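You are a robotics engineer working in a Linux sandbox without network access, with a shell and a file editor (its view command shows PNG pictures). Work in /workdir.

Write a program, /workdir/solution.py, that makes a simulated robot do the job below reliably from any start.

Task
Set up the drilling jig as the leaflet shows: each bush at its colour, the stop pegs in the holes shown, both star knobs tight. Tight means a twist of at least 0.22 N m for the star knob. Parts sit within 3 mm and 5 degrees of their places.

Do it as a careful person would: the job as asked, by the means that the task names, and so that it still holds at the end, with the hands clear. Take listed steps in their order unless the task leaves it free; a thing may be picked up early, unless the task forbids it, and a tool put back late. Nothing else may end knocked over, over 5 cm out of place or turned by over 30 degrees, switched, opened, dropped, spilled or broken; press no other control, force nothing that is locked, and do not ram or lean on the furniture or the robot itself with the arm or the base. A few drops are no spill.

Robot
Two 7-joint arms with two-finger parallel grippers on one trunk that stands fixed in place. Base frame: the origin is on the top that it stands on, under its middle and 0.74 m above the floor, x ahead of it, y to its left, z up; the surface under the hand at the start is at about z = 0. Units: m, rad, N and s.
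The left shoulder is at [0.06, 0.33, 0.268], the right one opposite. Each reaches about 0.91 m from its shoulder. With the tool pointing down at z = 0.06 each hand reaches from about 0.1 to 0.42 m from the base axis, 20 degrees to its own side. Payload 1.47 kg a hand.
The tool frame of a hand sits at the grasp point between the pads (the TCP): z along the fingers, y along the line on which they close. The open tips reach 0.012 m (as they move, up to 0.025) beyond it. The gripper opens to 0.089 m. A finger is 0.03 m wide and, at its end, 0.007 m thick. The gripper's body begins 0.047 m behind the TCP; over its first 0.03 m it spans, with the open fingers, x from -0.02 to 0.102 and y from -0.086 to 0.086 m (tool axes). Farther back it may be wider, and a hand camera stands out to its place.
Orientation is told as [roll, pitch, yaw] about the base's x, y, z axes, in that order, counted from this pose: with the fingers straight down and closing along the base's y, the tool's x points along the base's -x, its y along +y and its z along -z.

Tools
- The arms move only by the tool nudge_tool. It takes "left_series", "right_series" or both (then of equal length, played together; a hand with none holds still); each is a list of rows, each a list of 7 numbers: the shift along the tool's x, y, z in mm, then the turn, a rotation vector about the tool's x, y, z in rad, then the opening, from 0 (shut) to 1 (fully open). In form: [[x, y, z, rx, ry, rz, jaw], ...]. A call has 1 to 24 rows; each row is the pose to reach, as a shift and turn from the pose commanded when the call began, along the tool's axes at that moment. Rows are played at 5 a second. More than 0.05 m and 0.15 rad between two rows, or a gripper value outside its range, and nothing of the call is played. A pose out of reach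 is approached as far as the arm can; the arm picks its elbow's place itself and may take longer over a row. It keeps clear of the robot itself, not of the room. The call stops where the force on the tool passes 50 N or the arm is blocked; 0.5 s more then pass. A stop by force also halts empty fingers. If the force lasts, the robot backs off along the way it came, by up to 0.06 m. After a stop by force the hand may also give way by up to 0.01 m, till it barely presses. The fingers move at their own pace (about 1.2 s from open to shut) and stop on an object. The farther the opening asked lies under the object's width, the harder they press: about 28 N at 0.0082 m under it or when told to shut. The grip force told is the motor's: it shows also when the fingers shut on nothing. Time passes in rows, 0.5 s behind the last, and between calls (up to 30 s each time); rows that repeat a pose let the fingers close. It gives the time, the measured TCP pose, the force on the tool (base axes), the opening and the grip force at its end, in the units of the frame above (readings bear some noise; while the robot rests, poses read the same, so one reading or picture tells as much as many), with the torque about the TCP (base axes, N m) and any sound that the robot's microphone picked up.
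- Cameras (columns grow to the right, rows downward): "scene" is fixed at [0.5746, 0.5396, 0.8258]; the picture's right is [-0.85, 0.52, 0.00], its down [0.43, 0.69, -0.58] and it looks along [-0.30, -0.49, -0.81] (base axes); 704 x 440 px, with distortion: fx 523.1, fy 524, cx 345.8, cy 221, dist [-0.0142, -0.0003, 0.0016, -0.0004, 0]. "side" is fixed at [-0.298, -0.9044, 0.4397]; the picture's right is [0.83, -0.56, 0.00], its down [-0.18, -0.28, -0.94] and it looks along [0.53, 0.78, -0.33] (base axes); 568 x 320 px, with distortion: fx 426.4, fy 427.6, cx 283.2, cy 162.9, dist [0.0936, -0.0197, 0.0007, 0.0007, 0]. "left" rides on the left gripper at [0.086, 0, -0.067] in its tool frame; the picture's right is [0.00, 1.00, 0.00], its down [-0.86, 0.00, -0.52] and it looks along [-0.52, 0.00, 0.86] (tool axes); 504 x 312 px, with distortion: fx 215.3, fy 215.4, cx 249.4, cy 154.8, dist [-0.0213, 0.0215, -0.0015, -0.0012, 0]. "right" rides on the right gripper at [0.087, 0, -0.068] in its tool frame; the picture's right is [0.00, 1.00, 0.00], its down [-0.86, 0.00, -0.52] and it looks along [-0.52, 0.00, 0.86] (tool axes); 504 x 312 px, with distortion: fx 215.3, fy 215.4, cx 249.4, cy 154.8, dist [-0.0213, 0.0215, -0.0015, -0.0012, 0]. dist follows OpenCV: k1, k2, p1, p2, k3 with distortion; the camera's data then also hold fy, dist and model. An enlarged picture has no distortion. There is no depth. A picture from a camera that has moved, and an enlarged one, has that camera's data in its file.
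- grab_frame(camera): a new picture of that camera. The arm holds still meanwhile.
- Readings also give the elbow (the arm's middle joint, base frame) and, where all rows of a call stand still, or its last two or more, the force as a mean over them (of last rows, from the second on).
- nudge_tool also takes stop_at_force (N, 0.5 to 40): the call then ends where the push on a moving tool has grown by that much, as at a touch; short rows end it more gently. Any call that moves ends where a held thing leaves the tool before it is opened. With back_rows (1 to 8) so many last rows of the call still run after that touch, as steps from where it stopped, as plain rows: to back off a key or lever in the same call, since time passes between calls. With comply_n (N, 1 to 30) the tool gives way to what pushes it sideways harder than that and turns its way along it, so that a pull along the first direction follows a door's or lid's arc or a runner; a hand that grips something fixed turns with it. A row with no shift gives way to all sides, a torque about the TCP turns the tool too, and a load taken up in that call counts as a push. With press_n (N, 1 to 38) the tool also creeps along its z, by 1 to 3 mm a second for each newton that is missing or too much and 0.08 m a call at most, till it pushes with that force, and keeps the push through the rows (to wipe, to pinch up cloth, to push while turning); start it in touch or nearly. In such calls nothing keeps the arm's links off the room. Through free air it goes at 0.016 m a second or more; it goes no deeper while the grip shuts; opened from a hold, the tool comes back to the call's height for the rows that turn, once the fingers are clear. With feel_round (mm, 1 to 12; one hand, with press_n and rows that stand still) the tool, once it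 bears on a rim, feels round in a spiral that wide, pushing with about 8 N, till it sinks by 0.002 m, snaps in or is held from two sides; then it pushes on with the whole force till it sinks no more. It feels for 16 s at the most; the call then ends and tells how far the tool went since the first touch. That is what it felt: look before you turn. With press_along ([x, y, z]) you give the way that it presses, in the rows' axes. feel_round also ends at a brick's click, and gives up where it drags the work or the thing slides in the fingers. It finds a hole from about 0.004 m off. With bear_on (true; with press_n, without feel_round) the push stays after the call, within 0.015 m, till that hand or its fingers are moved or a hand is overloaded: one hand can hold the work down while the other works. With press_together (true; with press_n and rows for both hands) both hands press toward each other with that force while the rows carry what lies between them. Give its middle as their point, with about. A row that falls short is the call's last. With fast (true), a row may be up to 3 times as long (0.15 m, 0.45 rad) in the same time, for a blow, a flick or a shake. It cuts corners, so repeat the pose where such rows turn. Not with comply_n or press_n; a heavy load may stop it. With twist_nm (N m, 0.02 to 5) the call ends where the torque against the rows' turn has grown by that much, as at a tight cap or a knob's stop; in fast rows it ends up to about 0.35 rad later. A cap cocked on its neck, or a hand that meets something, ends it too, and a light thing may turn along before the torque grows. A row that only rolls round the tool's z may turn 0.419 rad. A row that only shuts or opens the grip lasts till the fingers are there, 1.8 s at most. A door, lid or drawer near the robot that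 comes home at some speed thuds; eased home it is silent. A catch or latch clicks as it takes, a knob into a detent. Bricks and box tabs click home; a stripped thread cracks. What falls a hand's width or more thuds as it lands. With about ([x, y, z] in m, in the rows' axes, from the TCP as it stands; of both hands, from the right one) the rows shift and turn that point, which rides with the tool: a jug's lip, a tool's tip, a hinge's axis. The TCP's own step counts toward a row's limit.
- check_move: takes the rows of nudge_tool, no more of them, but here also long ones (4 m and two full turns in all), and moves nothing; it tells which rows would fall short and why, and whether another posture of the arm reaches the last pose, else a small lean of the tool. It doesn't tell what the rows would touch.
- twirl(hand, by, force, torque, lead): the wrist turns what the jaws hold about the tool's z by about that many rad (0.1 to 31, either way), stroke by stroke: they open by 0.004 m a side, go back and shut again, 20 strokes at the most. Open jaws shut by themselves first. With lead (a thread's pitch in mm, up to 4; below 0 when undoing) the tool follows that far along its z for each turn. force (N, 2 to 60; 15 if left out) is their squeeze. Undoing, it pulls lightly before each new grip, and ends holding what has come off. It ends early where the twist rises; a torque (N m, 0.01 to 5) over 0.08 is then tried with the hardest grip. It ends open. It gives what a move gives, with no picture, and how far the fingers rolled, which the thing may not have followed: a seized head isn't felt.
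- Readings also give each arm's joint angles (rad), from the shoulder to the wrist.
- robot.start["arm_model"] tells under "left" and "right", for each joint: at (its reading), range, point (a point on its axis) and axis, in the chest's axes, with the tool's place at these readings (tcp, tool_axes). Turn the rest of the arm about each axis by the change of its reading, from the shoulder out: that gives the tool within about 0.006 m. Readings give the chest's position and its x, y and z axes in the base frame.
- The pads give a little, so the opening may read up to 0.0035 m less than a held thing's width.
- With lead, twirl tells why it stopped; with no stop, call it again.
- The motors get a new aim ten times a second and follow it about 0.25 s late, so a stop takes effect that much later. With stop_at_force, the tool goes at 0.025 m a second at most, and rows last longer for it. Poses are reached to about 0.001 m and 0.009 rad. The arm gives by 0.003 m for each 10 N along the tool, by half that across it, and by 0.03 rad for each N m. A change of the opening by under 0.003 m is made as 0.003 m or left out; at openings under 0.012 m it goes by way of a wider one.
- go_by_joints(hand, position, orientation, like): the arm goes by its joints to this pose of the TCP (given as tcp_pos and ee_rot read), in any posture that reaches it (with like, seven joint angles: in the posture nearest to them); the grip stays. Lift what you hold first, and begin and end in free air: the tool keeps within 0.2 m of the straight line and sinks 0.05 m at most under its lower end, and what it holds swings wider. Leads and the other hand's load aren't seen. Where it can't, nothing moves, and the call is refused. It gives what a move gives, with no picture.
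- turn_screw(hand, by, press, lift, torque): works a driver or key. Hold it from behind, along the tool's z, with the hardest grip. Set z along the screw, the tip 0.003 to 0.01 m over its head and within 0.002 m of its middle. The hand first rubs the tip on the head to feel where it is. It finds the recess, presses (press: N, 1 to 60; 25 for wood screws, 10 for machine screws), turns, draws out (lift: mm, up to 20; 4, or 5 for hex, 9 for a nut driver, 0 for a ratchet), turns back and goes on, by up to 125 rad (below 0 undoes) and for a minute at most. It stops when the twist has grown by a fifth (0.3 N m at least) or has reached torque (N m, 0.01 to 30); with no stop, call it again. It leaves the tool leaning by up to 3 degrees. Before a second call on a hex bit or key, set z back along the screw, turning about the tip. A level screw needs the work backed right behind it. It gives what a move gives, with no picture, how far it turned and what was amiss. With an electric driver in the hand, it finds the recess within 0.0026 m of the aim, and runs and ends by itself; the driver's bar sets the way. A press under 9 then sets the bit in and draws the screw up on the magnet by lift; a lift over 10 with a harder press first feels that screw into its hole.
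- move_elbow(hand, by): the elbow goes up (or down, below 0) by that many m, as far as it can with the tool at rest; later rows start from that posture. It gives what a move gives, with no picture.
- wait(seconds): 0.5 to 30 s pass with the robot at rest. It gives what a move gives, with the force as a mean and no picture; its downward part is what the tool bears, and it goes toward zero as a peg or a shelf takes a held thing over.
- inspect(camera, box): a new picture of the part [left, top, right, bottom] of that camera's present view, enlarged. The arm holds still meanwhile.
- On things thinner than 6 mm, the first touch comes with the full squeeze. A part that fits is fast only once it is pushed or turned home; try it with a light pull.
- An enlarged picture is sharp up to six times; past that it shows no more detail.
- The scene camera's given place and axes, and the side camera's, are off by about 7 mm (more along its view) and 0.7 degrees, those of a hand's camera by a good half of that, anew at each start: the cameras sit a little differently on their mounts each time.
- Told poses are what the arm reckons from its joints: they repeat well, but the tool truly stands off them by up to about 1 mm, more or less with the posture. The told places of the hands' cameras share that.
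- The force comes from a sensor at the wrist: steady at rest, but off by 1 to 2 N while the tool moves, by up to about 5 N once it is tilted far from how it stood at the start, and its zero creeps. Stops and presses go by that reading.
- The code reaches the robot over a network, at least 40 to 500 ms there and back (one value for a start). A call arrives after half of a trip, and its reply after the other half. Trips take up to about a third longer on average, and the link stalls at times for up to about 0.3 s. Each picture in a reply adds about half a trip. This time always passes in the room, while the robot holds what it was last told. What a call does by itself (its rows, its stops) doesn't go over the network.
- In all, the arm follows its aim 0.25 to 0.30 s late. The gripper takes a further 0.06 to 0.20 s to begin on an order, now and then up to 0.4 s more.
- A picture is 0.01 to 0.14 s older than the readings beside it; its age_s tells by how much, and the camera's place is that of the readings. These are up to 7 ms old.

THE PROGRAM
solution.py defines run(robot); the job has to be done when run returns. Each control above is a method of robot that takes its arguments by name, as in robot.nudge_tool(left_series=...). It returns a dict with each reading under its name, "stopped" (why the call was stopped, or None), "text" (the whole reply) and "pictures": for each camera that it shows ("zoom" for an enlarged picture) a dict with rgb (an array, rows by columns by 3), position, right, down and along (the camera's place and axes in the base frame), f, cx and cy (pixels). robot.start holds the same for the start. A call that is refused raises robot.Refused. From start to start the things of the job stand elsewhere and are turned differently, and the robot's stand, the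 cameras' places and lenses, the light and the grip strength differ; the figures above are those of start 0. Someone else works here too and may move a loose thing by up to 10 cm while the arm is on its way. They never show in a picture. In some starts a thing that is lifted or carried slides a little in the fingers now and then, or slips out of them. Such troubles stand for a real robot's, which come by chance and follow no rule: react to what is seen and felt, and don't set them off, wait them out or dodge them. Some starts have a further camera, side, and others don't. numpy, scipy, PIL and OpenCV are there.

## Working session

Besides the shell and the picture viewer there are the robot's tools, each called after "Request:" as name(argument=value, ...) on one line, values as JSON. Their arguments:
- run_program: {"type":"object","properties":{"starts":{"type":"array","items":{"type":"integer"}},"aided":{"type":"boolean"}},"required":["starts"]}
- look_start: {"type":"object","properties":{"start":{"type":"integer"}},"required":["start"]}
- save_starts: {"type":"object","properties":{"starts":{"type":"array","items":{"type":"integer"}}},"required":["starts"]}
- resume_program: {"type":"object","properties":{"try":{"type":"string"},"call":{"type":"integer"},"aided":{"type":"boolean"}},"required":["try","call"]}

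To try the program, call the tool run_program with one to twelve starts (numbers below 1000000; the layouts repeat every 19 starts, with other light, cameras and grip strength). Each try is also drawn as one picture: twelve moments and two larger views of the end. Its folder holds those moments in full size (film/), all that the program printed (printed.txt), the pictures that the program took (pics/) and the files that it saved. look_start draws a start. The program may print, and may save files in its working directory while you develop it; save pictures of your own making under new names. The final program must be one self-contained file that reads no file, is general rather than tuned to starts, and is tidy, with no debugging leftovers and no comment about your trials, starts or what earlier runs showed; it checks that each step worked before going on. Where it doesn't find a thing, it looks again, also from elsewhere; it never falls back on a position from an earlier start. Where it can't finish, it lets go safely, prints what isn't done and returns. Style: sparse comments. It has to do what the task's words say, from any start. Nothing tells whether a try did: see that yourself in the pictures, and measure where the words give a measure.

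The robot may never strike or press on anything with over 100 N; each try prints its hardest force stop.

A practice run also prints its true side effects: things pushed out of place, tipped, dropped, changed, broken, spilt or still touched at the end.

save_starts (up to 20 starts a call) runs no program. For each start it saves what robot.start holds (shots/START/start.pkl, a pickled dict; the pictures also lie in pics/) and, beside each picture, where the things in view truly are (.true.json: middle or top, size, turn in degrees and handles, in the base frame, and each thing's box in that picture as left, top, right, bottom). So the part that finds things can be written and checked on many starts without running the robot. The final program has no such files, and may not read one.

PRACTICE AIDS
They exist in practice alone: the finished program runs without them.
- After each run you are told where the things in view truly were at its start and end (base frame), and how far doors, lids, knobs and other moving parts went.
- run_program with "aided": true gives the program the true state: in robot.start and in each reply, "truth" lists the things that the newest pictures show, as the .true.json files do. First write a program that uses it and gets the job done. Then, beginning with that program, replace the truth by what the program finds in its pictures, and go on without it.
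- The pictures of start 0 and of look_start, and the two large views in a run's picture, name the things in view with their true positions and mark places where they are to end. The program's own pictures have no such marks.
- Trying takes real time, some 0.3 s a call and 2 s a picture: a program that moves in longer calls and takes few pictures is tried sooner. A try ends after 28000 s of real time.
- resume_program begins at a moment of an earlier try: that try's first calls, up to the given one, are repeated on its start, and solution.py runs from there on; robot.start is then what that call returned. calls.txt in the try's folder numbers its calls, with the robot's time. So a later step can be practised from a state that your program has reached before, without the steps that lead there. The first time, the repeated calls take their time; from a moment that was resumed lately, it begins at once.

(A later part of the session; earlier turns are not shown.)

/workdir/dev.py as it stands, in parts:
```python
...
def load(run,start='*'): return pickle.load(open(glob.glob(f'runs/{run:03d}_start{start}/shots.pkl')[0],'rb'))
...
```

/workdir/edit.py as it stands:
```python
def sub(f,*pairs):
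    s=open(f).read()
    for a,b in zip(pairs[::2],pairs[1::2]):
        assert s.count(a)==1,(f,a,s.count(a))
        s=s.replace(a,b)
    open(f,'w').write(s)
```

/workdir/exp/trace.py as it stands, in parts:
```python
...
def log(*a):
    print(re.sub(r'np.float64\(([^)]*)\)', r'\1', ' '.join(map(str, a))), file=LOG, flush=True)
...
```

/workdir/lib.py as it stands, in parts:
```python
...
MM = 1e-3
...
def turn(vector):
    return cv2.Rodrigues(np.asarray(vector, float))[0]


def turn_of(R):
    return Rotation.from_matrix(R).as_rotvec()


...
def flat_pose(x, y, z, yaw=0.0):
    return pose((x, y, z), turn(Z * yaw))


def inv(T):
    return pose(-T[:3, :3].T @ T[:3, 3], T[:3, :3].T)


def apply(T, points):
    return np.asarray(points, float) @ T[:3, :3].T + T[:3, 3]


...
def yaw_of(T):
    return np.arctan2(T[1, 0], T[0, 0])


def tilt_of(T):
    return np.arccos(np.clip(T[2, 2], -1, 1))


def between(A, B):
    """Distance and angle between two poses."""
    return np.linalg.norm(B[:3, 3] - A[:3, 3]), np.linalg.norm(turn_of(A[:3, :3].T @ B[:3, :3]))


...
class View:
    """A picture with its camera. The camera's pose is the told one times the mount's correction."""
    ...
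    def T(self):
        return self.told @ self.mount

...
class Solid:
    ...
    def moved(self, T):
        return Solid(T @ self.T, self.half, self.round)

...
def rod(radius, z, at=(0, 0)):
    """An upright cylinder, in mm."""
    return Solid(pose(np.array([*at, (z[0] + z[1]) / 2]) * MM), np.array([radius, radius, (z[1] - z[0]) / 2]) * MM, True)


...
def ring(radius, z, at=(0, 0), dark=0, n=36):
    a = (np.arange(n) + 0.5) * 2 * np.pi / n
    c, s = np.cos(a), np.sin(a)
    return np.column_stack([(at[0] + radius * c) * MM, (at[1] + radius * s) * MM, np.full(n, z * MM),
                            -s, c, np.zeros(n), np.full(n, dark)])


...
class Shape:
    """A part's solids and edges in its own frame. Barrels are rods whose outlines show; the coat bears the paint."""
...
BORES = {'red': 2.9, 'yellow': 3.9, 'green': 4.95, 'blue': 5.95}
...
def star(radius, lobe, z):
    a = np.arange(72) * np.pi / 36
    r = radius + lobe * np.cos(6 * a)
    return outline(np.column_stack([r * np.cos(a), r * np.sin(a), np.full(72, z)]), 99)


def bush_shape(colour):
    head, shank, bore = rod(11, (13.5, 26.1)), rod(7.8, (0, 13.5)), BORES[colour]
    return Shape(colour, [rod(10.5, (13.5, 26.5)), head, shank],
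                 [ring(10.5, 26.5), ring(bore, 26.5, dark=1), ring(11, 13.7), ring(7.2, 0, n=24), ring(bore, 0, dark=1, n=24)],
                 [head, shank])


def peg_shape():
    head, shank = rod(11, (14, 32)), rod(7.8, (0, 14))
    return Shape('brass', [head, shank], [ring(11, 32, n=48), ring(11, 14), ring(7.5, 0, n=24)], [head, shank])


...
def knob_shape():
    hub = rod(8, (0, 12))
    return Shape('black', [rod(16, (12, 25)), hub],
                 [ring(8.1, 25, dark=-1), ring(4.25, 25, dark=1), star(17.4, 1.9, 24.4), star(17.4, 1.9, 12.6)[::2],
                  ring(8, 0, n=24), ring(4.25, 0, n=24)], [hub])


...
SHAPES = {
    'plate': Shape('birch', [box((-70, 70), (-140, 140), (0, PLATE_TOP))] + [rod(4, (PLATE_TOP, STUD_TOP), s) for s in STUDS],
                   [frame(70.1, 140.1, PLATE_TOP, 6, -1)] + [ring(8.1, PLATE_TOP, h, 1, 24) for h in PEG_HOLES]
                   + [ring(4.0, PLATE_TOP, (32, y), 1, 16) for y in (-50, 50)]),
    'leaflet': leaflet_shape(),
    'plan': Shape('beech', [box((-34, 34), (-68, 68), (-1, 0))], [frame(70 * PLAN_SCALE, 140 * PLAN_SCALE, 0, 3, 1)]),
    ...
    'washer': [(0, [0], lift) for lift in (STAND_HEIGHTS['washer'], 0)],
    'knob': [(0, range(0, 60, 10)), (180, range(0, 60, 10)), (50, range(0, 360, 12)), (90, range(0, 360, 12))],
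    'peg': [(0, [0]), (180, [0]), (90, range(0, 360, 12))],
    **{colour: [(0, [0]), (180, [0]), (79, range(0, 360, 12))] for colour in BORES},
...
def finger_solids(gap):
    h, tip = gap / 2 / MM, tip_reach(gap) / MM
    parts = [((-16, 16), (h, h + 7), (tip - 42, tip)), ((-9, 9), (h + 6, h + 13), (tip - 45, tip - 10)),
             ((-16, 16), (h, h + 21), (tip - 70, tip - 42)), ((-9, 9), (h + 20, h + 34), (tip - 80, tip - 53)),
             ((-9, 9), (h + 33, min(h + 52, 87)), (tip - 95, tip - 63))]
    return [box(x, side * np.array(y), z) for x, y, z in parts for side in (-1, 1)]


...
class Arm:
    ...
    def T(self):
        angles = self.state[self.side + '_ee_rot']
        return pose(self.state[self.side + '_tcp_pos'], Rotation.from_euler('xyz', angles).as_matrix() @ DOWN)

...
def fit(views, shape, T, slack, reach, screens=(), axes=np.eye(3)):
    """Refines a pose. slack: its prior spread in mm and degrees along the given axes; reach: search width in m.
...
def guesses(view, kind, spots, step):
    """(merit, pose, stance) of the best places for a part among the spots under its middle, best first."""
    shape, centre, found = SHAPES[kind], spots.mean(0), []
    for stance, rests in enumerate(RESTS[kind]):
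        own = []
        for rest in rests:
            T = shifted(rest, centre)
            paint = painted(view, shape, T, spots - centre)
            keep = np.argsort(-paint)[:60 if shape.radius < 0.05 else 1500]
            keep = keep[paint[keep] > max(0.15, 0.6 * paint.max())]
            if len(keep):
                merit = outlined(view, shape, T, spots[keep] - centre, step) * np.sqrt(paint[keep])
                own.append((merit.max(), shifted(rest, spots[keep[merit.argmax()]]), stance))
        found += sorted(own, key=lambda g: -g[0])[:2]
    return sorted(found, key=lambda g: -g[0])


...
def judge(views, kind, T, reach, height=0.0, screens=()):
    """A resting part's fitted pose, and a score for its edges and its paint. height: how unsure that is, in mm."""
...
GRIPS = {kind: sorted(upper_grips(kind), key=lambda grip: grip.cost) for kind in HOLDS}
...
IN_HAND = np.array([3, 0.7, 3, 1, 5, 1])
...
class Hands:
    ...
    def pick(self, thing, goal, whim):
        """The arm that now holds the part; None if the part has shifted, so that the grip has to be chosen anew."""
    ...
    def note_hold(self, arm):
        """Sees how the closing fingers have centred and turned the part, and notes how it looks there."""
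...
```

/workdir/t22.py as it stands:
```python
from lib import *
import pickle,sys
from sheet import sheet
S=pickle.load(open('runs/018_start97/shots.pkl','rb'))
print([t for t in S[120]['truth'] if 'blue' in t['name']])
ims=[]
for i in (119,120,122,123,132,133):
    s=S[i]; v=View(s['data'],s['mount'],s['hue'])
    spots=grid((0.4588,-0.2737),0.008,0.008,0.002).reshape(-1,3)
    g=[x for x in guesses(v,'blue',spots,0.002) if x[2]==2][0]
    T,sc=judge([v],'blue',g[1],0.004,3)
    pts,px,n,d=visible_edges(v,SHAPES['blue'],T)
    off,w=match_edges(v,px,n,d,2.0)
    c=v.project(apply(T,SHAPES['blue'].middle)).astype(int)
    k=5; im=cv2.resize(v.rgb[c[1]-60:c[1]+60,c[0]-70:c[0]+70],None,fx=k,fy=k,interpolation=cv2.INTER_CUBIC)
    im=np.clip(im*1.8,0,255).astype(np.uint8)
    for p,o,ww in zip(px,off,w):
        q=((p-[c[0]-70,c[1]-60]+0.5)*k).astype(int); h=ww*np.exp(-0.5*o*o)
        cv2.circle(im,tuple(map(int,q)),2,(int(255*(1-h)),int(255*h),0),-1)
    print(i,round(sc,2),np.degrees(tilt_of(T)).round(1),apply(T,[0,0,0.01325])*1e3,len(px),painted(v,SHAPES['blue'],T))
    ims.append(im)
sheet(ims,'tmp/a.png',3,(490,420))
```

View /workdir/tmp/a.png

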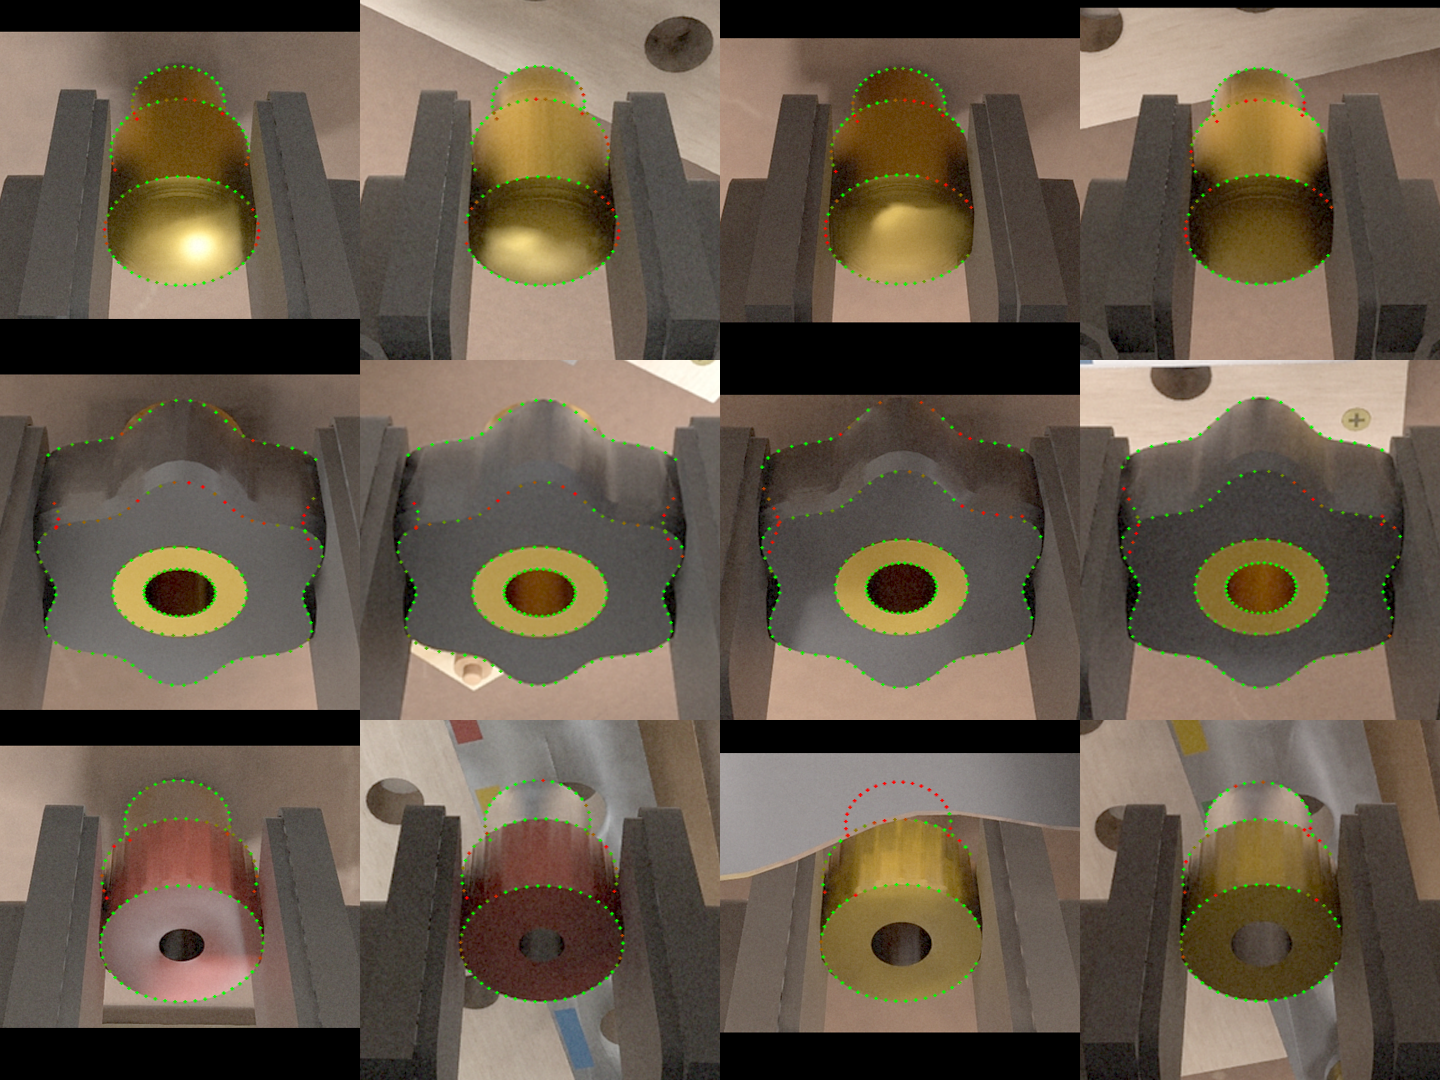

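```bash
cd /workdir && cat edit.py && python3 - <<'E'
from edit import sub
sub('src/14_parts.py',
'''    head, shank, bore = rod(11, (13.5, 26.1)), rod(7.8, (0, 13.5)), BORES[colour]
    return Shape(colour, [rod(10.5, (13.5, 26.5)), head, shank],
                 [ring(10.5, 26.5), ring(bore, 26.5, dark=1), ring(11, 13.7), ring(7.2, 0, n=24), ring(bore, 0, dark=1, n=24)],
                 [head, shank])''',
'''    head, shank, bore = rod(11, (13.9, 26.1)), rod(7.9, (1.1, 13.9)), BORES[colour]
    return Shape(colour, [rod(10.5, (13.9, 26.5)), head, shank, rod(6.8, (0, 1.1))],
                 [ring(10.5, 26.5), ring(bore, 26.5, dark=1), ring(10.95, 13.9), ring(7.95, 1.1, n=24), ring(bore, 0, dark=1, n=24)],
                 [head, shank])''',
'''    head, shank = rod(11, (14, 32)), rod(7.8, (0, 14))
    return Shape('brass', [head, shank], [ring(11, 32, n=48), ring(11, 14), ring(7.5, 0, n=24)], [head, shank])''',
'''    head, shank = rod(10.9, (14.7, 31.2)), rod(7.9, (2, 14.7))
    return Shape('brass', [head, shank, rod(6, (0, 32))], [ring(10.85, 31.2, n=48), ring(10.9, 14.7), ring(7.9, 2, n=24)],
                 [head, shank])''',
'''    return Shape('black', [rod(16, (12, 25)), hub],
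                 [ring(8.1, 25, dark=-1), ring(4.25, 25, dark=1), star(17.4, 1.9, 24.4), star(17.4, 1.9, 12.6)[::2],
                  ring(8, 0, n=24), ring(4.25, 0, n=24)], [hub])''',
'''    return Shape('black', [rod(16, (13, 25)), hub],
                 [ring(8.1, 25, dark=-1), ring(4.3, 25, dark=1), star(16.75, 1.85, 25), star(18.15, 2, 13)[::2],
                  ring(8, 0, n=24), ring(4.3, 0, n=24)], [hub])''',
'hub = rod(8, (0, 12))','hub = rod(8, (0, 13))',
'''(90, range(0, 360, 12))],
    **{colour: [(0, [0]), (180, [0]), (79, range(0, 360, 12))] for colour in BORES},''',
'''(90, range(0, 360, 12))],
    **{colour: [(0, [0]), (180, [0]), (78, range(0, 360, 12)), (90, range(0, 360, 12))] for colour in BORES},''')
sub('src/32_find.py',
'''        found += sorted(own, key=lambda g: -g[0])[:2]''',
'''        own.sort(key=lambda g: -g[0])
        found += own[:1] + [g for g in own if between(g[1], own[0][1])[1] > 0.3][:1]''')
E
./mk exp/trace.py; cat > t25.py <<'E'
from lib import *
import pickle,sys,re
np.set_printoptions(precision=2,suppress=True,legacy='1.25')
for r in sys.argv[1:]:
    S=pickle.load(open(r+'/shots.pkl','rb')); L=open(r+'/log.txt').read()
    for m in re.finditer(r'picture (\d+) pick.note_hold.*\nhold (\w+)',L):
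        i,kind=int(m[1]),m[2]
        if kind in ('fence','bar','riser'): continue
        sh=SHAPES[kind]; V=[]
        for j in (i-1,i,i+1):
            s=S[j]; v=View(s['data'],s['mount'],s['hue']); v.tool=s['T'][s['hand']]; v.screens=[b.moved(v.tool) for b in finger_solids(s['gap'][s['hand']])]; V.append(v)
        tool=V[1].tool; T0=tool@inv(GRIPS[kind][0].T)
        if tilt_of(T0)>0.05: continue
        z=min([0,0.0085,0.022],key=lambda z:abs(z-T0[2,3])); T0=flat_pose(*T0[:2,3],z,yaw_of(T0))
        Th,sh_=judge([V[0]],kind,T0,3*MM,0)
        Ti,si=fit([V[1]],sh,Th,(2,3,0.1,1.5,1.5,4),3*MM,axes=tool[:3,:3])
        F1,s1=fit([V[1]],sh,Ti,IN_HAND,2*MM,axes=tool[:3,:3])
        F2,s2=fit([V[2]],sh,V[2].tool@inv(tool)@F1,IN_HAND,3*MM,axes=V[2].tool[:3,:3])
        a,b=inv(tool)@F1,inv(V[2].tool)@F2
        print(r[-2:],i,S[i]['hand'][0],f'{kind:7s} hover {sh_:.2f} hand {si:.2f}',tool[:3,:3].T@(apply(Ti,sh.middle)-apply(Th,sh.middle))*1e3,f'free {s1:.2f}',tool[:3,:3].T@(apply(F1,sh.middle)-apply(Ti,sh.middle))*1e3,f'next {s2:.2f}',(apply(b,sh.middle)-apply(a,sh.middle))*1e3,np.degrees(turn_of(b[:3,:3]@a[:3,:3].T)))
E
python3 t25.py runs/018_start99 runs/018_start97; sed -i 's/if x\[2\]==2\]/if x[2]>=2]/' t22.py; python3 t22.py | tail -6
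```

```text
def sub(f,*pairs):
    s=open(f).read()
    for a,b in zip(pairs[::2],pairs[1::2]):
        assert s.count(a)==1,(f,a,s.count(a))
        s=s.replace(a,b)
    open(f,'w').write(s)
2095 solution.py
99 73 l washer  hover 0.88 hand 0.77 [-0.51  0.96 -0.01] free 0.86 [ 0.68 -0.04 -0.65] next 0.86 [ 0.01 -0.05 -0.  ] [0.09 0.04 0.  ]
99 78 l washer  hover 0.81 hand 0.81 [-0.89  1.33 -0.01] free 0.87 [ 0.67 -0.01 -0.63] next 0.07 [-0.18  0.   -0.15] [0.   0.05 0.  ]
99 87 l knob    hover 0.71 hand 0.74 [-0.43  0.24 -0.02] free 0.75 [ 0.38 -0.02 -0.32] next 0.80 [ 0.07  0.03 -0.02] [-0.1   0.09  0.01]
99 94 r knob    hover 0.77 hand 0.71 [-1.61  0.47 -0.03] free 0.77 [ 0.58 -0.01 -0.6 ] next 0.81 [-0.21 -0.03  0.06] [ 0.08 -0.99 -0.1 ]
99 103 r red     hover 0.89 hand 0.78 [-0.39  0.6  -0.  ] free 0.79 [ 0.11 -0.01 -0.14] next 0.72 [ 0.   -0.04  0.03] [ 0.14  0.16 -0.  ]
99 109 r yellow  hover 0.77 hand 0.68 [-0.62  0.04 -0.01] free 0.68 [ 0.06 -0.   -0.06] next 0.72 [ 0.18 -0.01 -0.16] [ 0.25  0.29 -0.  ]
99 115 r green   hover 0.71 hand 0.67 [-0.38 -0.17 -0.  ] free 0.67 [ 0.05  0.   -0.05] next 0.67 [ 0.08 -0.02 -0.1 ] [0.16 1.24 0.  ]
99 121 l blue    hover 0.21 hand 0.13 [ 0.38 -0.21  0.  ] free 0.15 [-0.57 -0.19  0.75] next 0.20 [-0.12 -0.04  0.18] [ 0.05 -0.54  0.  ]
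99 127 r peg     hover 0.76 hand 0.67 [-0.43 -0.27 -0.01] free 0.86 [ 0.75 -0.05 -0.92] next 0.83 [ 0.01 -0.07  0.05] [0.05 0.12 0.  ]
99 134 r peg     hover 0.78 hand 0.73 [-0.15 -0.17 -0.01] free 0.85 [ 0.63 -0.03 -0.78] next 0.76 [ 0.07 -0.01 -0.09] [-0.03  0.11 -0.  ]
99 146 r peg     hover 0.78 hand 0.65 [-0.36  0.13 -0.  ] free 0.87 [ 1.14 -0.07 -1.44] next 0.81 [-0.12 -0.04  0.18] [ 0.04 -0.   -0.  ]
97 68 r washer  hover 0.57 hand 0.80 [-0.37  0.07 -0.01] free 0.86 [ 0.82  0.01 -0.89] next 0.90 [ 0.06  0.02 -0.04] [ 0.03  0.09 -0.  ]
97 73 r washer  hover 0.57 hand 0.72 [-0.57  0.19 -0.01] free 0.78 [ 0.97 -0.01 -1.06] next 0.91 [-0.05 -0.01  0.05] [-0.    0.09  0.  ]
97 79 l knob    hover 0.82 hand 0.71 [-1.61 -0.46 -0.02] free 0.76 [ 0.59  0.05 -0.5 ] next 0.83 [ 0.13 -0.08 -0.07] [ 0.18  0.15 -0.25]
97 90 r knob    hover 0.80 hand 0.72 [-1.51  0.24 -0.02] free 0.75 [ 0.48  0.01 -0.43] next 0.81 [ 0.1  -0.01 -0.21] [ 0.03 -0.84 -0.12]
97 95 r knob    hover 0.86 hand 0.74 [ 0.07  0.35 -0.01] free 0.78 [ 0.53  0.   -0.49] next 0.82 [-0.03 -0.02  0.08] [ 0.01 -0.01 -0.14]
97 100 r red     hover 0.79 hand 0.64 [-0.52  0.02 -0.  ] free 0.64 [-0.04 -0.02  0.06] next 0.76 [ 0.01 -0.03 -0.03] [0.29 1.36 0.  ]
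97 106 r yellow  hover 0.85 hand 0.64 [-0.74  0.52 -0.  ] free 0.64 [-0.2   0.01  0.18] next 0.68 [ 0.68 -0.11 -0.66] [ 0.34  0.66 -0.  ]
97 195 r blue    hover 0.00 hand 0.21 [1.08 0.54 0.  ] free 0.27 [-0.01  0.01 -0.  ] next 0.29 [-0.04 -0.28  0.3 ] [ 0.01  2.67 -0.  ]
97 205 r peg     hover 0.78 hand 0.69 [-0.51  0.16 -0.01] free 0.69 [ 0.19  0.01 -0.22] next 0.78 [ 0.52 -0.12 -0.67] [-0.17 -0.06 -0.  ]
97 211 r peg     hover 0.76 hand 0.54 [-0.41  0.52 -0.01] free 0.68 [ 0.91  0.01 -1.18] next 0.79 [ 0.02 -0.03 -0.01] [ 0.15  0.18 -0.  ]
119 0.77 89.5 [ 458.18936182 -281.77793147   11.91795941] 130 [0.86465118]
120 0.82 89.5 [ 458.17448512 -282.12110829   10.7966026 ] 128 [0.92301253]
122 0.84 89.7 [ 458.1139326  -281.80855511   10.8716589 ] 131 [0.90528294]
123 0.71 88.9 [ 458.54418495 -281.86506955   10.48317446] 130 [0.8869878]
132 0.69 88.9 [ 458.08806509 -282.10281431   11.62644673] 133 [0.93056812]
133 0.84 89.5 [ 458.2977014  -281.95287244   11.06672134] 128 [0.93264034]
```

```bash
cd /workdir && cat > t26.py <<'E'
from lib import *
import pickle,sys,re
np.set_printoptions(precision=2,suppress=True,legacy='1.25')
for r in sys.argv[1:]:
    S=pickle.load(open(r+'/shots.pkl','rb')); L=open(r+'/log.txt').read()
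    out={'l':[], 'r':[]}
    for m in re.finditer(r'#\d+ (\w) \w+ .* p \[([^\]]*)\].*\n   #\d+ (\w) picture (\d+) (\S+)',L):
        if m[1]!=m[3]: continue
        s=S[int(m[4])]; T=s['T'][s['hand']]; p=np.array(m[2].split(),float)
        out[m[1]].append((T[:3,:3].T@(T[:3,3]*1e3-p),m[5]))
    for k,v in out.items():
        for tag in ('pick.note_hold','pick.look_again','pursue.examine'):
            a=np.array([x for x,t in v if t==tag])
            if len(a): print(r[-2:],k,tag,len(a),a.mean(0),a.std(0))
E
python3 t26.py runs/018_start99 runs/018_start97; python3 - <<'E'
import pickle,numpy as np
s=pickle.load(open('/workdir/shots/4/start.pkl','rb'))
print({k:v for k,v in s['pictures']['left'].items() if k!='rgb'}, s['left_tcp_pos'], s['left_ee_rot'])
E
```

```text
99 l pick.note_hold 7 [ 0.77  0.73 -0.02] [0.27 0.4  0.09]
99 l pick.look_again 9 [ 0.75  0.87 -0.02] [0.37 0.5  0.17]
99 l pursue.examine 9 [ 0.83  0.98 -0.04] [0.24 0.31 0.21]
99 r pick.note_hold 9 [ 0.83  0.24 -0.35] [0.12 0.33 0.14]
99 r pick.look_again 9 [ 0.81  0.18 -0.28] [0.13 0.22 0.11]
99 r pursue.examine 10 [ 0.78  0.2  -0.31] [0.26 0.18 0.3 ]
97 l pick.note_hold 3 [ 0.34 -1.11  0.23] [0.39 0.36 0.23]
97 l pick.look_again 4 [ 0.54 -1.14  0.07] [0.47 0.16 0.19]
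97 l pursue.examine 6 [ 0.12 -1.14  0.17] [0.22 0.31 0.18]
97 r pick.note_hold 12 [-0.15 -0.52 -0.2 ] [0.28 0.28 0.23]
97 r pick.look_again 17 [-0.09 -0.52 -0.09] [0.39 0.24 0.28]
97 r pursue.examine 21 [-0.14 -0.34 -0.29] [0.36 0.46 0.3 ]
{'position': array([0.2933, 0.098 , 0.3686]), 'right': array([-7.e-04,  1.e+00,  2.e-04]), 'down': array([8.555e-01, 5.000e-04, 5.178e-01]), 'along': array([ 5.178e-01,  6.000e-04, -8.555e-01]), 'f': 215.3, 'cx': 249.4, 'cy': 154.8, 'fy': 215.4, 'dist': array([-0.0213,  0.0215, -0.0015, -0.0012,  0.    ]), 'model': 'radial', 'age_s': 0.031} [0.379, 0.0981, 0.3009] [0.0, 0.0, 0.0]
```

```bash
cd /workdir && cat >> t26.py <<'E'
    for k in 'lr':
        rows=[]
        for m in re.finditer(r'#\d+ (\w) (\w+) .* p \[([^\]]*)\].*\n   #\d+ (\w) picture (\d+) (\S+)',L):
            if m[1]!=m[4] or m[1]!=k: continue
            s=S[int(m[5])]; T=s['T'][s['hand']]; d=T[:3,3]*1e3-np.array(m[3].split(),float)
            rows.append([*d,*(T[:3,:3].T@d), m[2]=='nudge_tool', 'dist' in s['data'] and np.any(s['data']['dist'])])
        rows=np.array(rows)
        print(k,len(rows),'base',rows[:,:3].mean(0),rows[:,:3].std(0),'tool',rows[:,3:6].mean(0),rows[:,3:6].std(0),'wide',rows[rows[:,7]>0,3:6].mean(0),'joints',rows[rows[:,6]==0,3:6].std(0))
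E
python3 t26.py runs/018_start99 runs/018_start97 | grep base; ls runs/018_start99/pics | head -8; ls runs/018_start99/pics | wc -l; cat runs/018_start99/pics/000_left.json; echo; head -c 600 runs/018_start99/calls.txt; ls runs/018_start99/pics | grep zoom.json | head -1 | xargs -I{} cat runs/018_start99/pics/{}
```

```text
l 56 base [ 0.15 -1.01  0.1 ] [0.52 0.46 0.19] tool [ 0.75  0.79 -0.05] [0.38 0.45 0.21] wide [ 0.73  0.77 -0.01] joints [0.45 0.51 0.25]
r 76 base [ 0.7  -0.02  0.39] [0.27 0.31 0.25] tool [ 0.63  0.33 -0.36] [0.31 0.31 0.23] wide [ 0.82  0.37 -0.4 ] joints [0.39 0.39 0.2 ]
l 62 base [ 0.66  0.68 -0.13] [0.56 0.51 0.28] tool [ 0.26 -0.97  0.14] [0.54 0.41 0.3 ] wide [ 0.21 -0.96  0.16] joints [0.55 0.44 0.3 ]
r 133 base [-0.35  0.35  0.21] [0.29 0.33 0.26] tool [-0.06 -0.44 -0.23] [0.38 0.32 0.24] wide [-0.03 -0.34 -0.22] joints [0.41 0.34 0.25]
000_left.json
000_left.png
000_right.json
000_right.png
000_scene.json
000_scene.png
000_side.json
000_side.png
310
{"position": [0.2866, 0.1206, 0.3676], "right": [-0.0038, 1.0, 0.0001], "down": [0.8561, 0.0031, 0.5168], "along": [0.5168, 0.0021, -0.8561], "f": 215.3, "cx": 249.4, "cy": 154.8, "fy": 215.4, "dist": [-0.0213, 0.0215, -0.0015, -0.0012, 0], "model": "radial", "age_s": 0.013}
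1 1.1 s nudge_tool
2 2.2 s nudge_tool
3 2.5 s check_move
4 3.6 s nudge_tool
5 5.8 s go_by_joints
6 8.1 s go_by_joints
7 11.7 s go_by_joints
8 14.1 s go_by_joints
9 14.2 s grab_frame
10 16.8 s go_by_joints
11 20.2 s go_by_joints
12 20.4 s grab_frame
13 24.2 s go_by_joints
14 26.9 s go_by_joints
15 27.0 s grab_frame
16 30.5 s go_by_joints
17 30.6 s inspect
18 32.9 s go_by_joints
19 33.1 s inspect
20 40.5 s go_by_joints
21 40.6 s inspect
22 43.0 s go_by_joints
23 43.1 s inspect
24 45.6 s go_by_joints
25 45.8 s inspect
26 47.3 s go_by_joints
27 47.4 s inspect
28 50.8 s go_by_joints
29 51.0 s inspe{"position": [0.3229, 0.1361, 0.2037], "right": [0.1571, 0.9876, -0.0014], "down": [0.9293, -0.1474, 0.3386], "along": [0.3341, -0.0545, -0.9409], "f": 319.1, "cx": 366.5, "cy": 200.1, "age_s": 0.03}
```

```bash
cd /workdir && cat > t26.py <<'E'
from lib import *
import pickle,sys,re
np.set_printoptions(precision=2,suppress=True,legacy='1.25',linewidth=200)
for r in sys.argv[1:]:
    S=pickle.load(open(r+'/shots.pkl','rb')); L=open(r+'/log.txt').read()
    for k in 'lr':
        A=[];B=[];rows=[]
        for m in re.finditer(r'#\d+ (\w) (\w+) .* p \[([^\]]*)\].*\n   #\d+ (\w) picture (\d+) (\S+)',L):
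            if m[1]!=m[4] or m[1]!=k: continue
            s=S[int(m[5])]; T=s['T'][s['hand']]; d=T[:3,3]*1e3-np.array(m[3].split(),float)
            h=np.arctan2(T[1,3]-(0.33 if k=='l' else -0.33),T[0,3]-0.06)
            A.append(np.hstack([np.eye(3),T[:3,:3],turn(Z*h)[:,:2]])); B.append(d); rows.append((int(m[5]),m[2][:5],m[6],d,T[:3,3]*1e3,np.degrees(yaw_of(T))))
        A=np.vstack(A);B=np.concatenate(B)
        for cols in (range(6),range(3,8),range(8)):
            x=np.linalg.lstsq(A[:,cols],B,rcond=1e-2)[0]; print(r[-2:],k,x,(B-A[:,cols]@x).reshape(-1,3).std(0))
        if k=='r':
            for row in rows[-12:]: print('   ',*row)
E
python3 t26.py runs/018_start99 runs/018_start97
```

```text
99 l [ 0.3  -0.57 -0.12  0.4   0.7  -0.19] [0.18 0.19 0.18]
99 l [ 0.39  0.74 -0.07  0.5  -0.28] [0.27 0.26 0.18]
99 l [ 0.31 -0.56 -0.12  0.4   0.7  -0.19 -0.   -0.02] [0.18 0.19 0.18]
99 r [ 0.44 -0.12  0.18  0.44  0.1  -0.2 ] [0.2  0.17 0.24]
99 r [ 0.48  0.1  -0.37  0.22 -0.32] [0.23 0.23 0.24]
99 r [ 0.46 -0.11  0.17  0.45  0.1  -0.2  -0.03  0.01] [0.2  0.17 0.24]
    134 nudge pick.note_hold [ 0.94 -0.27  0.54] [ 540.44 -424.67   42.34] -14.781720675856086
    135 nudge bring.has_slid [ 0.56 -0.49  0.46] [314.46   9.81 105.16] -14.443113422636783
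    136 nudge bring.has_slid [0.51 0.36 0.32] [312.81  13.06 107.62] 120.21809179900242
    137 nudge bring.has_slid [ 0.79 -0.18  0.67] [316.39   9.52 107.57] 0.5081288522502353
    139 nudge bring.has_slid [ 0.5  -0.15  0.32] [316.8    9.95 107.22] 0.5368713320586105
    141 nudge bring.has_slid [ 0.68 -0.13 -0.25] [316.98  10.07 107.15] 0.5118519078000509
    143 nudge set_down.has_slid [0.77 0.17 0.77] [201.17  22.77 104.67] 75.234089341978
    145 nudge pick.look_again [0.75 0.5  0.31] [202.55  22.5  111.81] 74.84927972339801
    146 nudge pick.note_hold [0.84 0.48 0.54] [201.64  23.18  42.84] 74.85149497040635
    147 nudge bring.has_slid [ 0.69 -0.46 -0.35] [313.49   9.94 105.65] 0.28547126652732613
    149 nudge settle.find_in_seat [ 0.81 -0.21  0.55] [311.41  10.59 124.75] -0.22412226574937866
    150 nudge settle.find_in_seat [ 0.8  -0.07  0.45] [314.5   10.33 130.45] 0.2848036938313795
97 l [ 0.27  0.57 -0.41  0.41 -0.65 -0.23] [0.31 0.27 0.27]
97 l [ 0.36 -0.7   0.16 -0.19  0.51] [0.38 0.32 0.26]
97 l [ 0.45  0.58 -0.45  0.43 -0.66 -0.28 -0.14 -0.14] [0.31 0.26 0.27]
97 r [-0.26  0.27  0.1  -0.06 -0.29 -0.13] [0.25 0.25 0.26]
97 r [-0.01 -0.29 -0.23 -0.21  0.27] [0.27 0.27 0.26]
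97 r [-0.2   0.27  0.05 -0.04 -0.28 -0.17 -0.07  0.01] [0.24 0.25 0.26]
    194 nudge pick.look_again [-0.68  0.19 -0.11] [ 456.22 -299.91  101.29] 85.6781531272492
    195 nudge pick.note_hold [-0.67  0.39  0.19] [ 455.73 -300.01   31.19] 85.68858173886099
    204 nudge pick.look_again [-0.23  0.41 -0.25] [ 559.37 -474.69  111.65] -14.981753971244713
    205 nudge pick.note_hold [-0.14  1.01  0.07] [ 559.26 -474.29   41.27] -14.982397661906331
    206 nudge bring.has_slid [-0.45  0.89  0.31] [312.65 -68.91 104.31] 30.1964342510419
    208 nudge settle.find_in_seat [-0.66  0.62  0.27] [309.94 -69.18 121.17] 30.203448871003005
    209 nudge settle.find_in_seat [-0.51  0.58  0.03] [313.29 -68.52 130.73] 29.902844493521407
    210 nudge pick.look_again [-0.47  0.89 -0.29] [ 294.23 -572.31  111.41] -45.03982898763553
    211 nudge pick.note_hold [0.02 0.63 0.35] [ 293.92 -572.57   41.85] -45.05833268663316
    212 nudge bring.has_slid [-0.1   0.12 -0.2 ] [ 312.8  -188.48  104.1 ] -15.019563794808386
    214 nudge settle.find_in_seat [-0.37  0.88  0.16] [ 311.33 -187.22  122.26] -15.008438628734856
    215 nudge settle.find_in_seat [-0.17  0.73  0.12] [ 313.63 -188.77  130.12] -14.9551716733096
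```

```bash
cd /workdir && grep -B3 -A4 ">> probe knob" runs/018_start97/log.txt | cut -c1-170 | sed -e 's/nudge_tool//' -e 's/stopped in row/row/'; grep -B3 -A3 ">> probe knob" runs/018_start99/log.txt | cut -c1-170 | sed -e 's/nudge_tool//' -e 's/stopped in row/row/' | sed -n 17,24p
```

```text
   #370 l  3.1s t=576.2 4 {'stop_at_force': 4} p [366.5 -50.3 108.9] F [ 0.8  0.7 -0.9] gap 34.8 
   #371 l  1.4s t=577.4 2  p [366.6 -50.5 109.3] F [ 0.9  0.6 -0.7] gap 34.8 
   #372 l  2.4s t=579.1 7 {'stop_at_force': 3} p [366.3 -51.  107.5] F [ 0.7  0.7 -0.8] gap 34.8 row 4 (left hand): touch [line]
>> probe knob [-0.5   -0.998  1.173] x err 0.62
   #373 l  2.9s t=580.9 5 {'twist_nm': 0.3} p [365.  -50.5 106.4] F [-2.3 -0.5 -0.4] gap 34.8 q [ 0.62  0.24  0.28  2.13 -0.09  0.8  -1.69] 
   #374 l  2.6s t=583.1 7 {'stop_at_force': 4} p [366.9 -50.2 112.9] F [ 1.   0.8 -0.7] gap 34.8 
TROUBLE the knob did not take the thread
   #375 l wait 1.6s t=584.6 0 {'seconds': 0.7} p [366.9 -50.1 112.7] F [ 1.  1. -1.] gap 34.8 
--
   #384 l  4.1s t=599.0 4 {'stop_at_force': 4} p [366.6 -50.  110.2] F [ 1.1  0.7 -0.5] gap 34.8 
   #385 l  1.5s t=600.2 2  p [366.7 -50.  110.2] F [ 0.9  0.7 -0.4] gap 34.8 
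   #386 l  2.2s t=602.1 7 {'stop_at_force': 3} p [366.1 -50.9 106.9] F [ 0.5  0.3 -0.5] gap 34.8 row 5 (left hand): touch [line]
>> probe knob [-0.631 -0.988  0.591] x err 0.54
   #387 l  2.6s t=603.9 5 {'twist_nm': 0.3} p [364.8 -50.6 106.7] F [-2.5 -0.7 -0.8] gap 34.8 q [ 0.66  0.23  0.24  2.13 -0.08  0.79 -1.7 ] 
   #388 l  3.3s t=606.6 6 {'stop_at_force': 4} p [366.9 -49.5 112.2] F [ 1.2  0.6 -0.9] gap 34.5 
TROUBLE the knob did not take the thread
   #389 l wait 1.7s t=608.1 0 {'seconds': 0.7} p [366.9 -49.5 112.2] F [ 1.   0.8 -0.9] gap 34.5 
--
   #402 l  2.7s t=624.0 4 {'stop_at_force': 4} p [365.9 -48.6 107.6] F [ 1.2  0.9 -0.5] gap 34.5 
   #403 l  1.2s t=625.1 2  p [365.9 -48.7 108. ] F [ 1.1  0.8 -0.3] gap 34.5 
   #404 l  2.0s t=627.0 7 {'stop_at_force': 3} p [366.4 -49.3 106.3] F [0.8 1.1 0.2] gap 34.5 row 5 (left hand): touch [line]
>> probe knob [ 0.259 -0.296  0.977] x err 0.39
   #405 l  2.4s t=628.8 5 {'twist_nm': 0.3} p [366.2 -49.1 106. ] F [0.9 1.  0. ] gap 34.8 q [ 0.64  0.24  0.26  2.12 -0.09  0.81 -1.68] 
   #406 l  2.6s t=631.0 7 {'stop_at_force': 4} p [366.  -49.1 111.9] F [ 1.1  0.9 -0.4] gap 34.8 
TROUBLE the knob did not take the thread
   #407 l wait 1.6s t=632.4 0 {'seconds': 0.7} p [366.  -49.  111.8] F [ 1.1  0.9 -0.4] gap 34.8 
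--
   #448 r  2.9s t=690.1 4 {'stop_at_force': 4} p [364.6 -49.6 109.1] F [-0.2  0.1  0.2] gap 34.5 
   #449 r  1.4s t=691.4 2  p [364.9 -49.4 109.5] F [-0.4  0.1  0.1] gap 34.5 
   #450 r  2.4s t=693.2 7 {'stop_at_force': 3} p [365.1 -49.4 105.5] F [-0.7 -1.8  1. ] gap 34.5 row 5 (right hand): touch [line]
>> probe knob [ 0.535 -0.234 -0.911] x err 0.06
   #451 r  3.1s t=695.0 5 {'twist_nm': 0.3} p [365.1 -49.2 105.1] F [-0.5 -1.4  0.1] gap 34.5 q [0.71 0.02 0.04 2.41 0.   0.72 1.29] 
   #452 r  2.5s t=696.5 6 {'stop_at_force': 4} p [365.1 -49.2 105.1] F [-0.6 -0.6 -0.2] gap 34.5 row 3 (right hand): touch [line]
   #453 r  1.6s t=697.5 1  p [365.  -49.1 105.1] F [ 0.2  0.4 -1.6] gap 34.5 
   #454 r  1.7s t=699.0 2  p [365.1 -49.1 105.1] F [-0.2 -0.1  0.2] gap 46.8 
--
   #537 r  2.5s t=845.0 4 {'stop_at_force': 4} p [ 366.  -249.   109.4] F [-0.3  0.2 -0.3] gap 34.5 
   #538 r  1.1s t=846.1 2  p [ 366.  -249.   109.4] F [-0.3  0.  -0.2] gap 34.5 
   #539 r  1.5s t=847.8 7 {'stop_at_force': 3} p [ 363.2 -249.6  104.3] F [-4.   0.2  2.4] gap 34.5 row 4 (right hand): touch [line]
>> probe knob [-2.299 -0.565 -1.95 ] x err -2.29
   #540 r  1.9s t=849.8 5 {'twist_nm': 0.3} p [ 365.5 -247.4  103.8] F [-2.   5.4  0.4] gap 34.5 q [ 0.01 -0.32  0.27  2.75  0.14  0.71  1.77] 
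   #541 r  1.2s t=851.1 7 {'stop_at_force': 4} p [ 365.5 -247.4  103.8] F [-1.1  3.4  0.3] gap 34.5 row 3 (right hand): touch [line]
   #542 r  0.8s t=852.1 1  p [ 365.5 -247.4  103.8] F [-1.1  3.5  0.2] gap 34.5 
   #543 r  1.0s t=853.8 2  p [ 365.5 -248.7  103.8] F [-0.5  0.3  0.4] gap 46.5 
   #477 r  2.9s t=717.4 4 {'stop_at_force': 4} p [364.3 -50.9 108. ] F [-0.6 -0.2 -0.7] gap 34.9 
   #478 r  1.3s t=718.5 2  p [364.4 -50.8 108.3] F [-0.6 -0.3 -0.8] gap 34.9 
   #479 r  2.2s t=720.2 7 {'stop_at_force': 3} p [364.9 -51.3 106.4] F [-0.6 -0.3 -0.2] gap 34.9 row 5 (right hand): touch [line]
>> probe knob [ 0.286 -0.287  1.178] x err -0.11
   #480 r  2.8s t=721.9 5 {'twist_nm': 0.3} p [365.2 -49.9 106.5] F [ 1.2  2.1 -0.5] gap 34.9 q [ 0.73  0.01  0.02  2.4  -0.01  0.73  1.3 ] 
   #481 r  3.0s t=724.0 7 {'stop_at_force': 4} p [364.8 -51.1 112. ] F [-0.5 -0.3 -1. ] gap 34.9 
TROUBLE the knob did not take the thread
--
```

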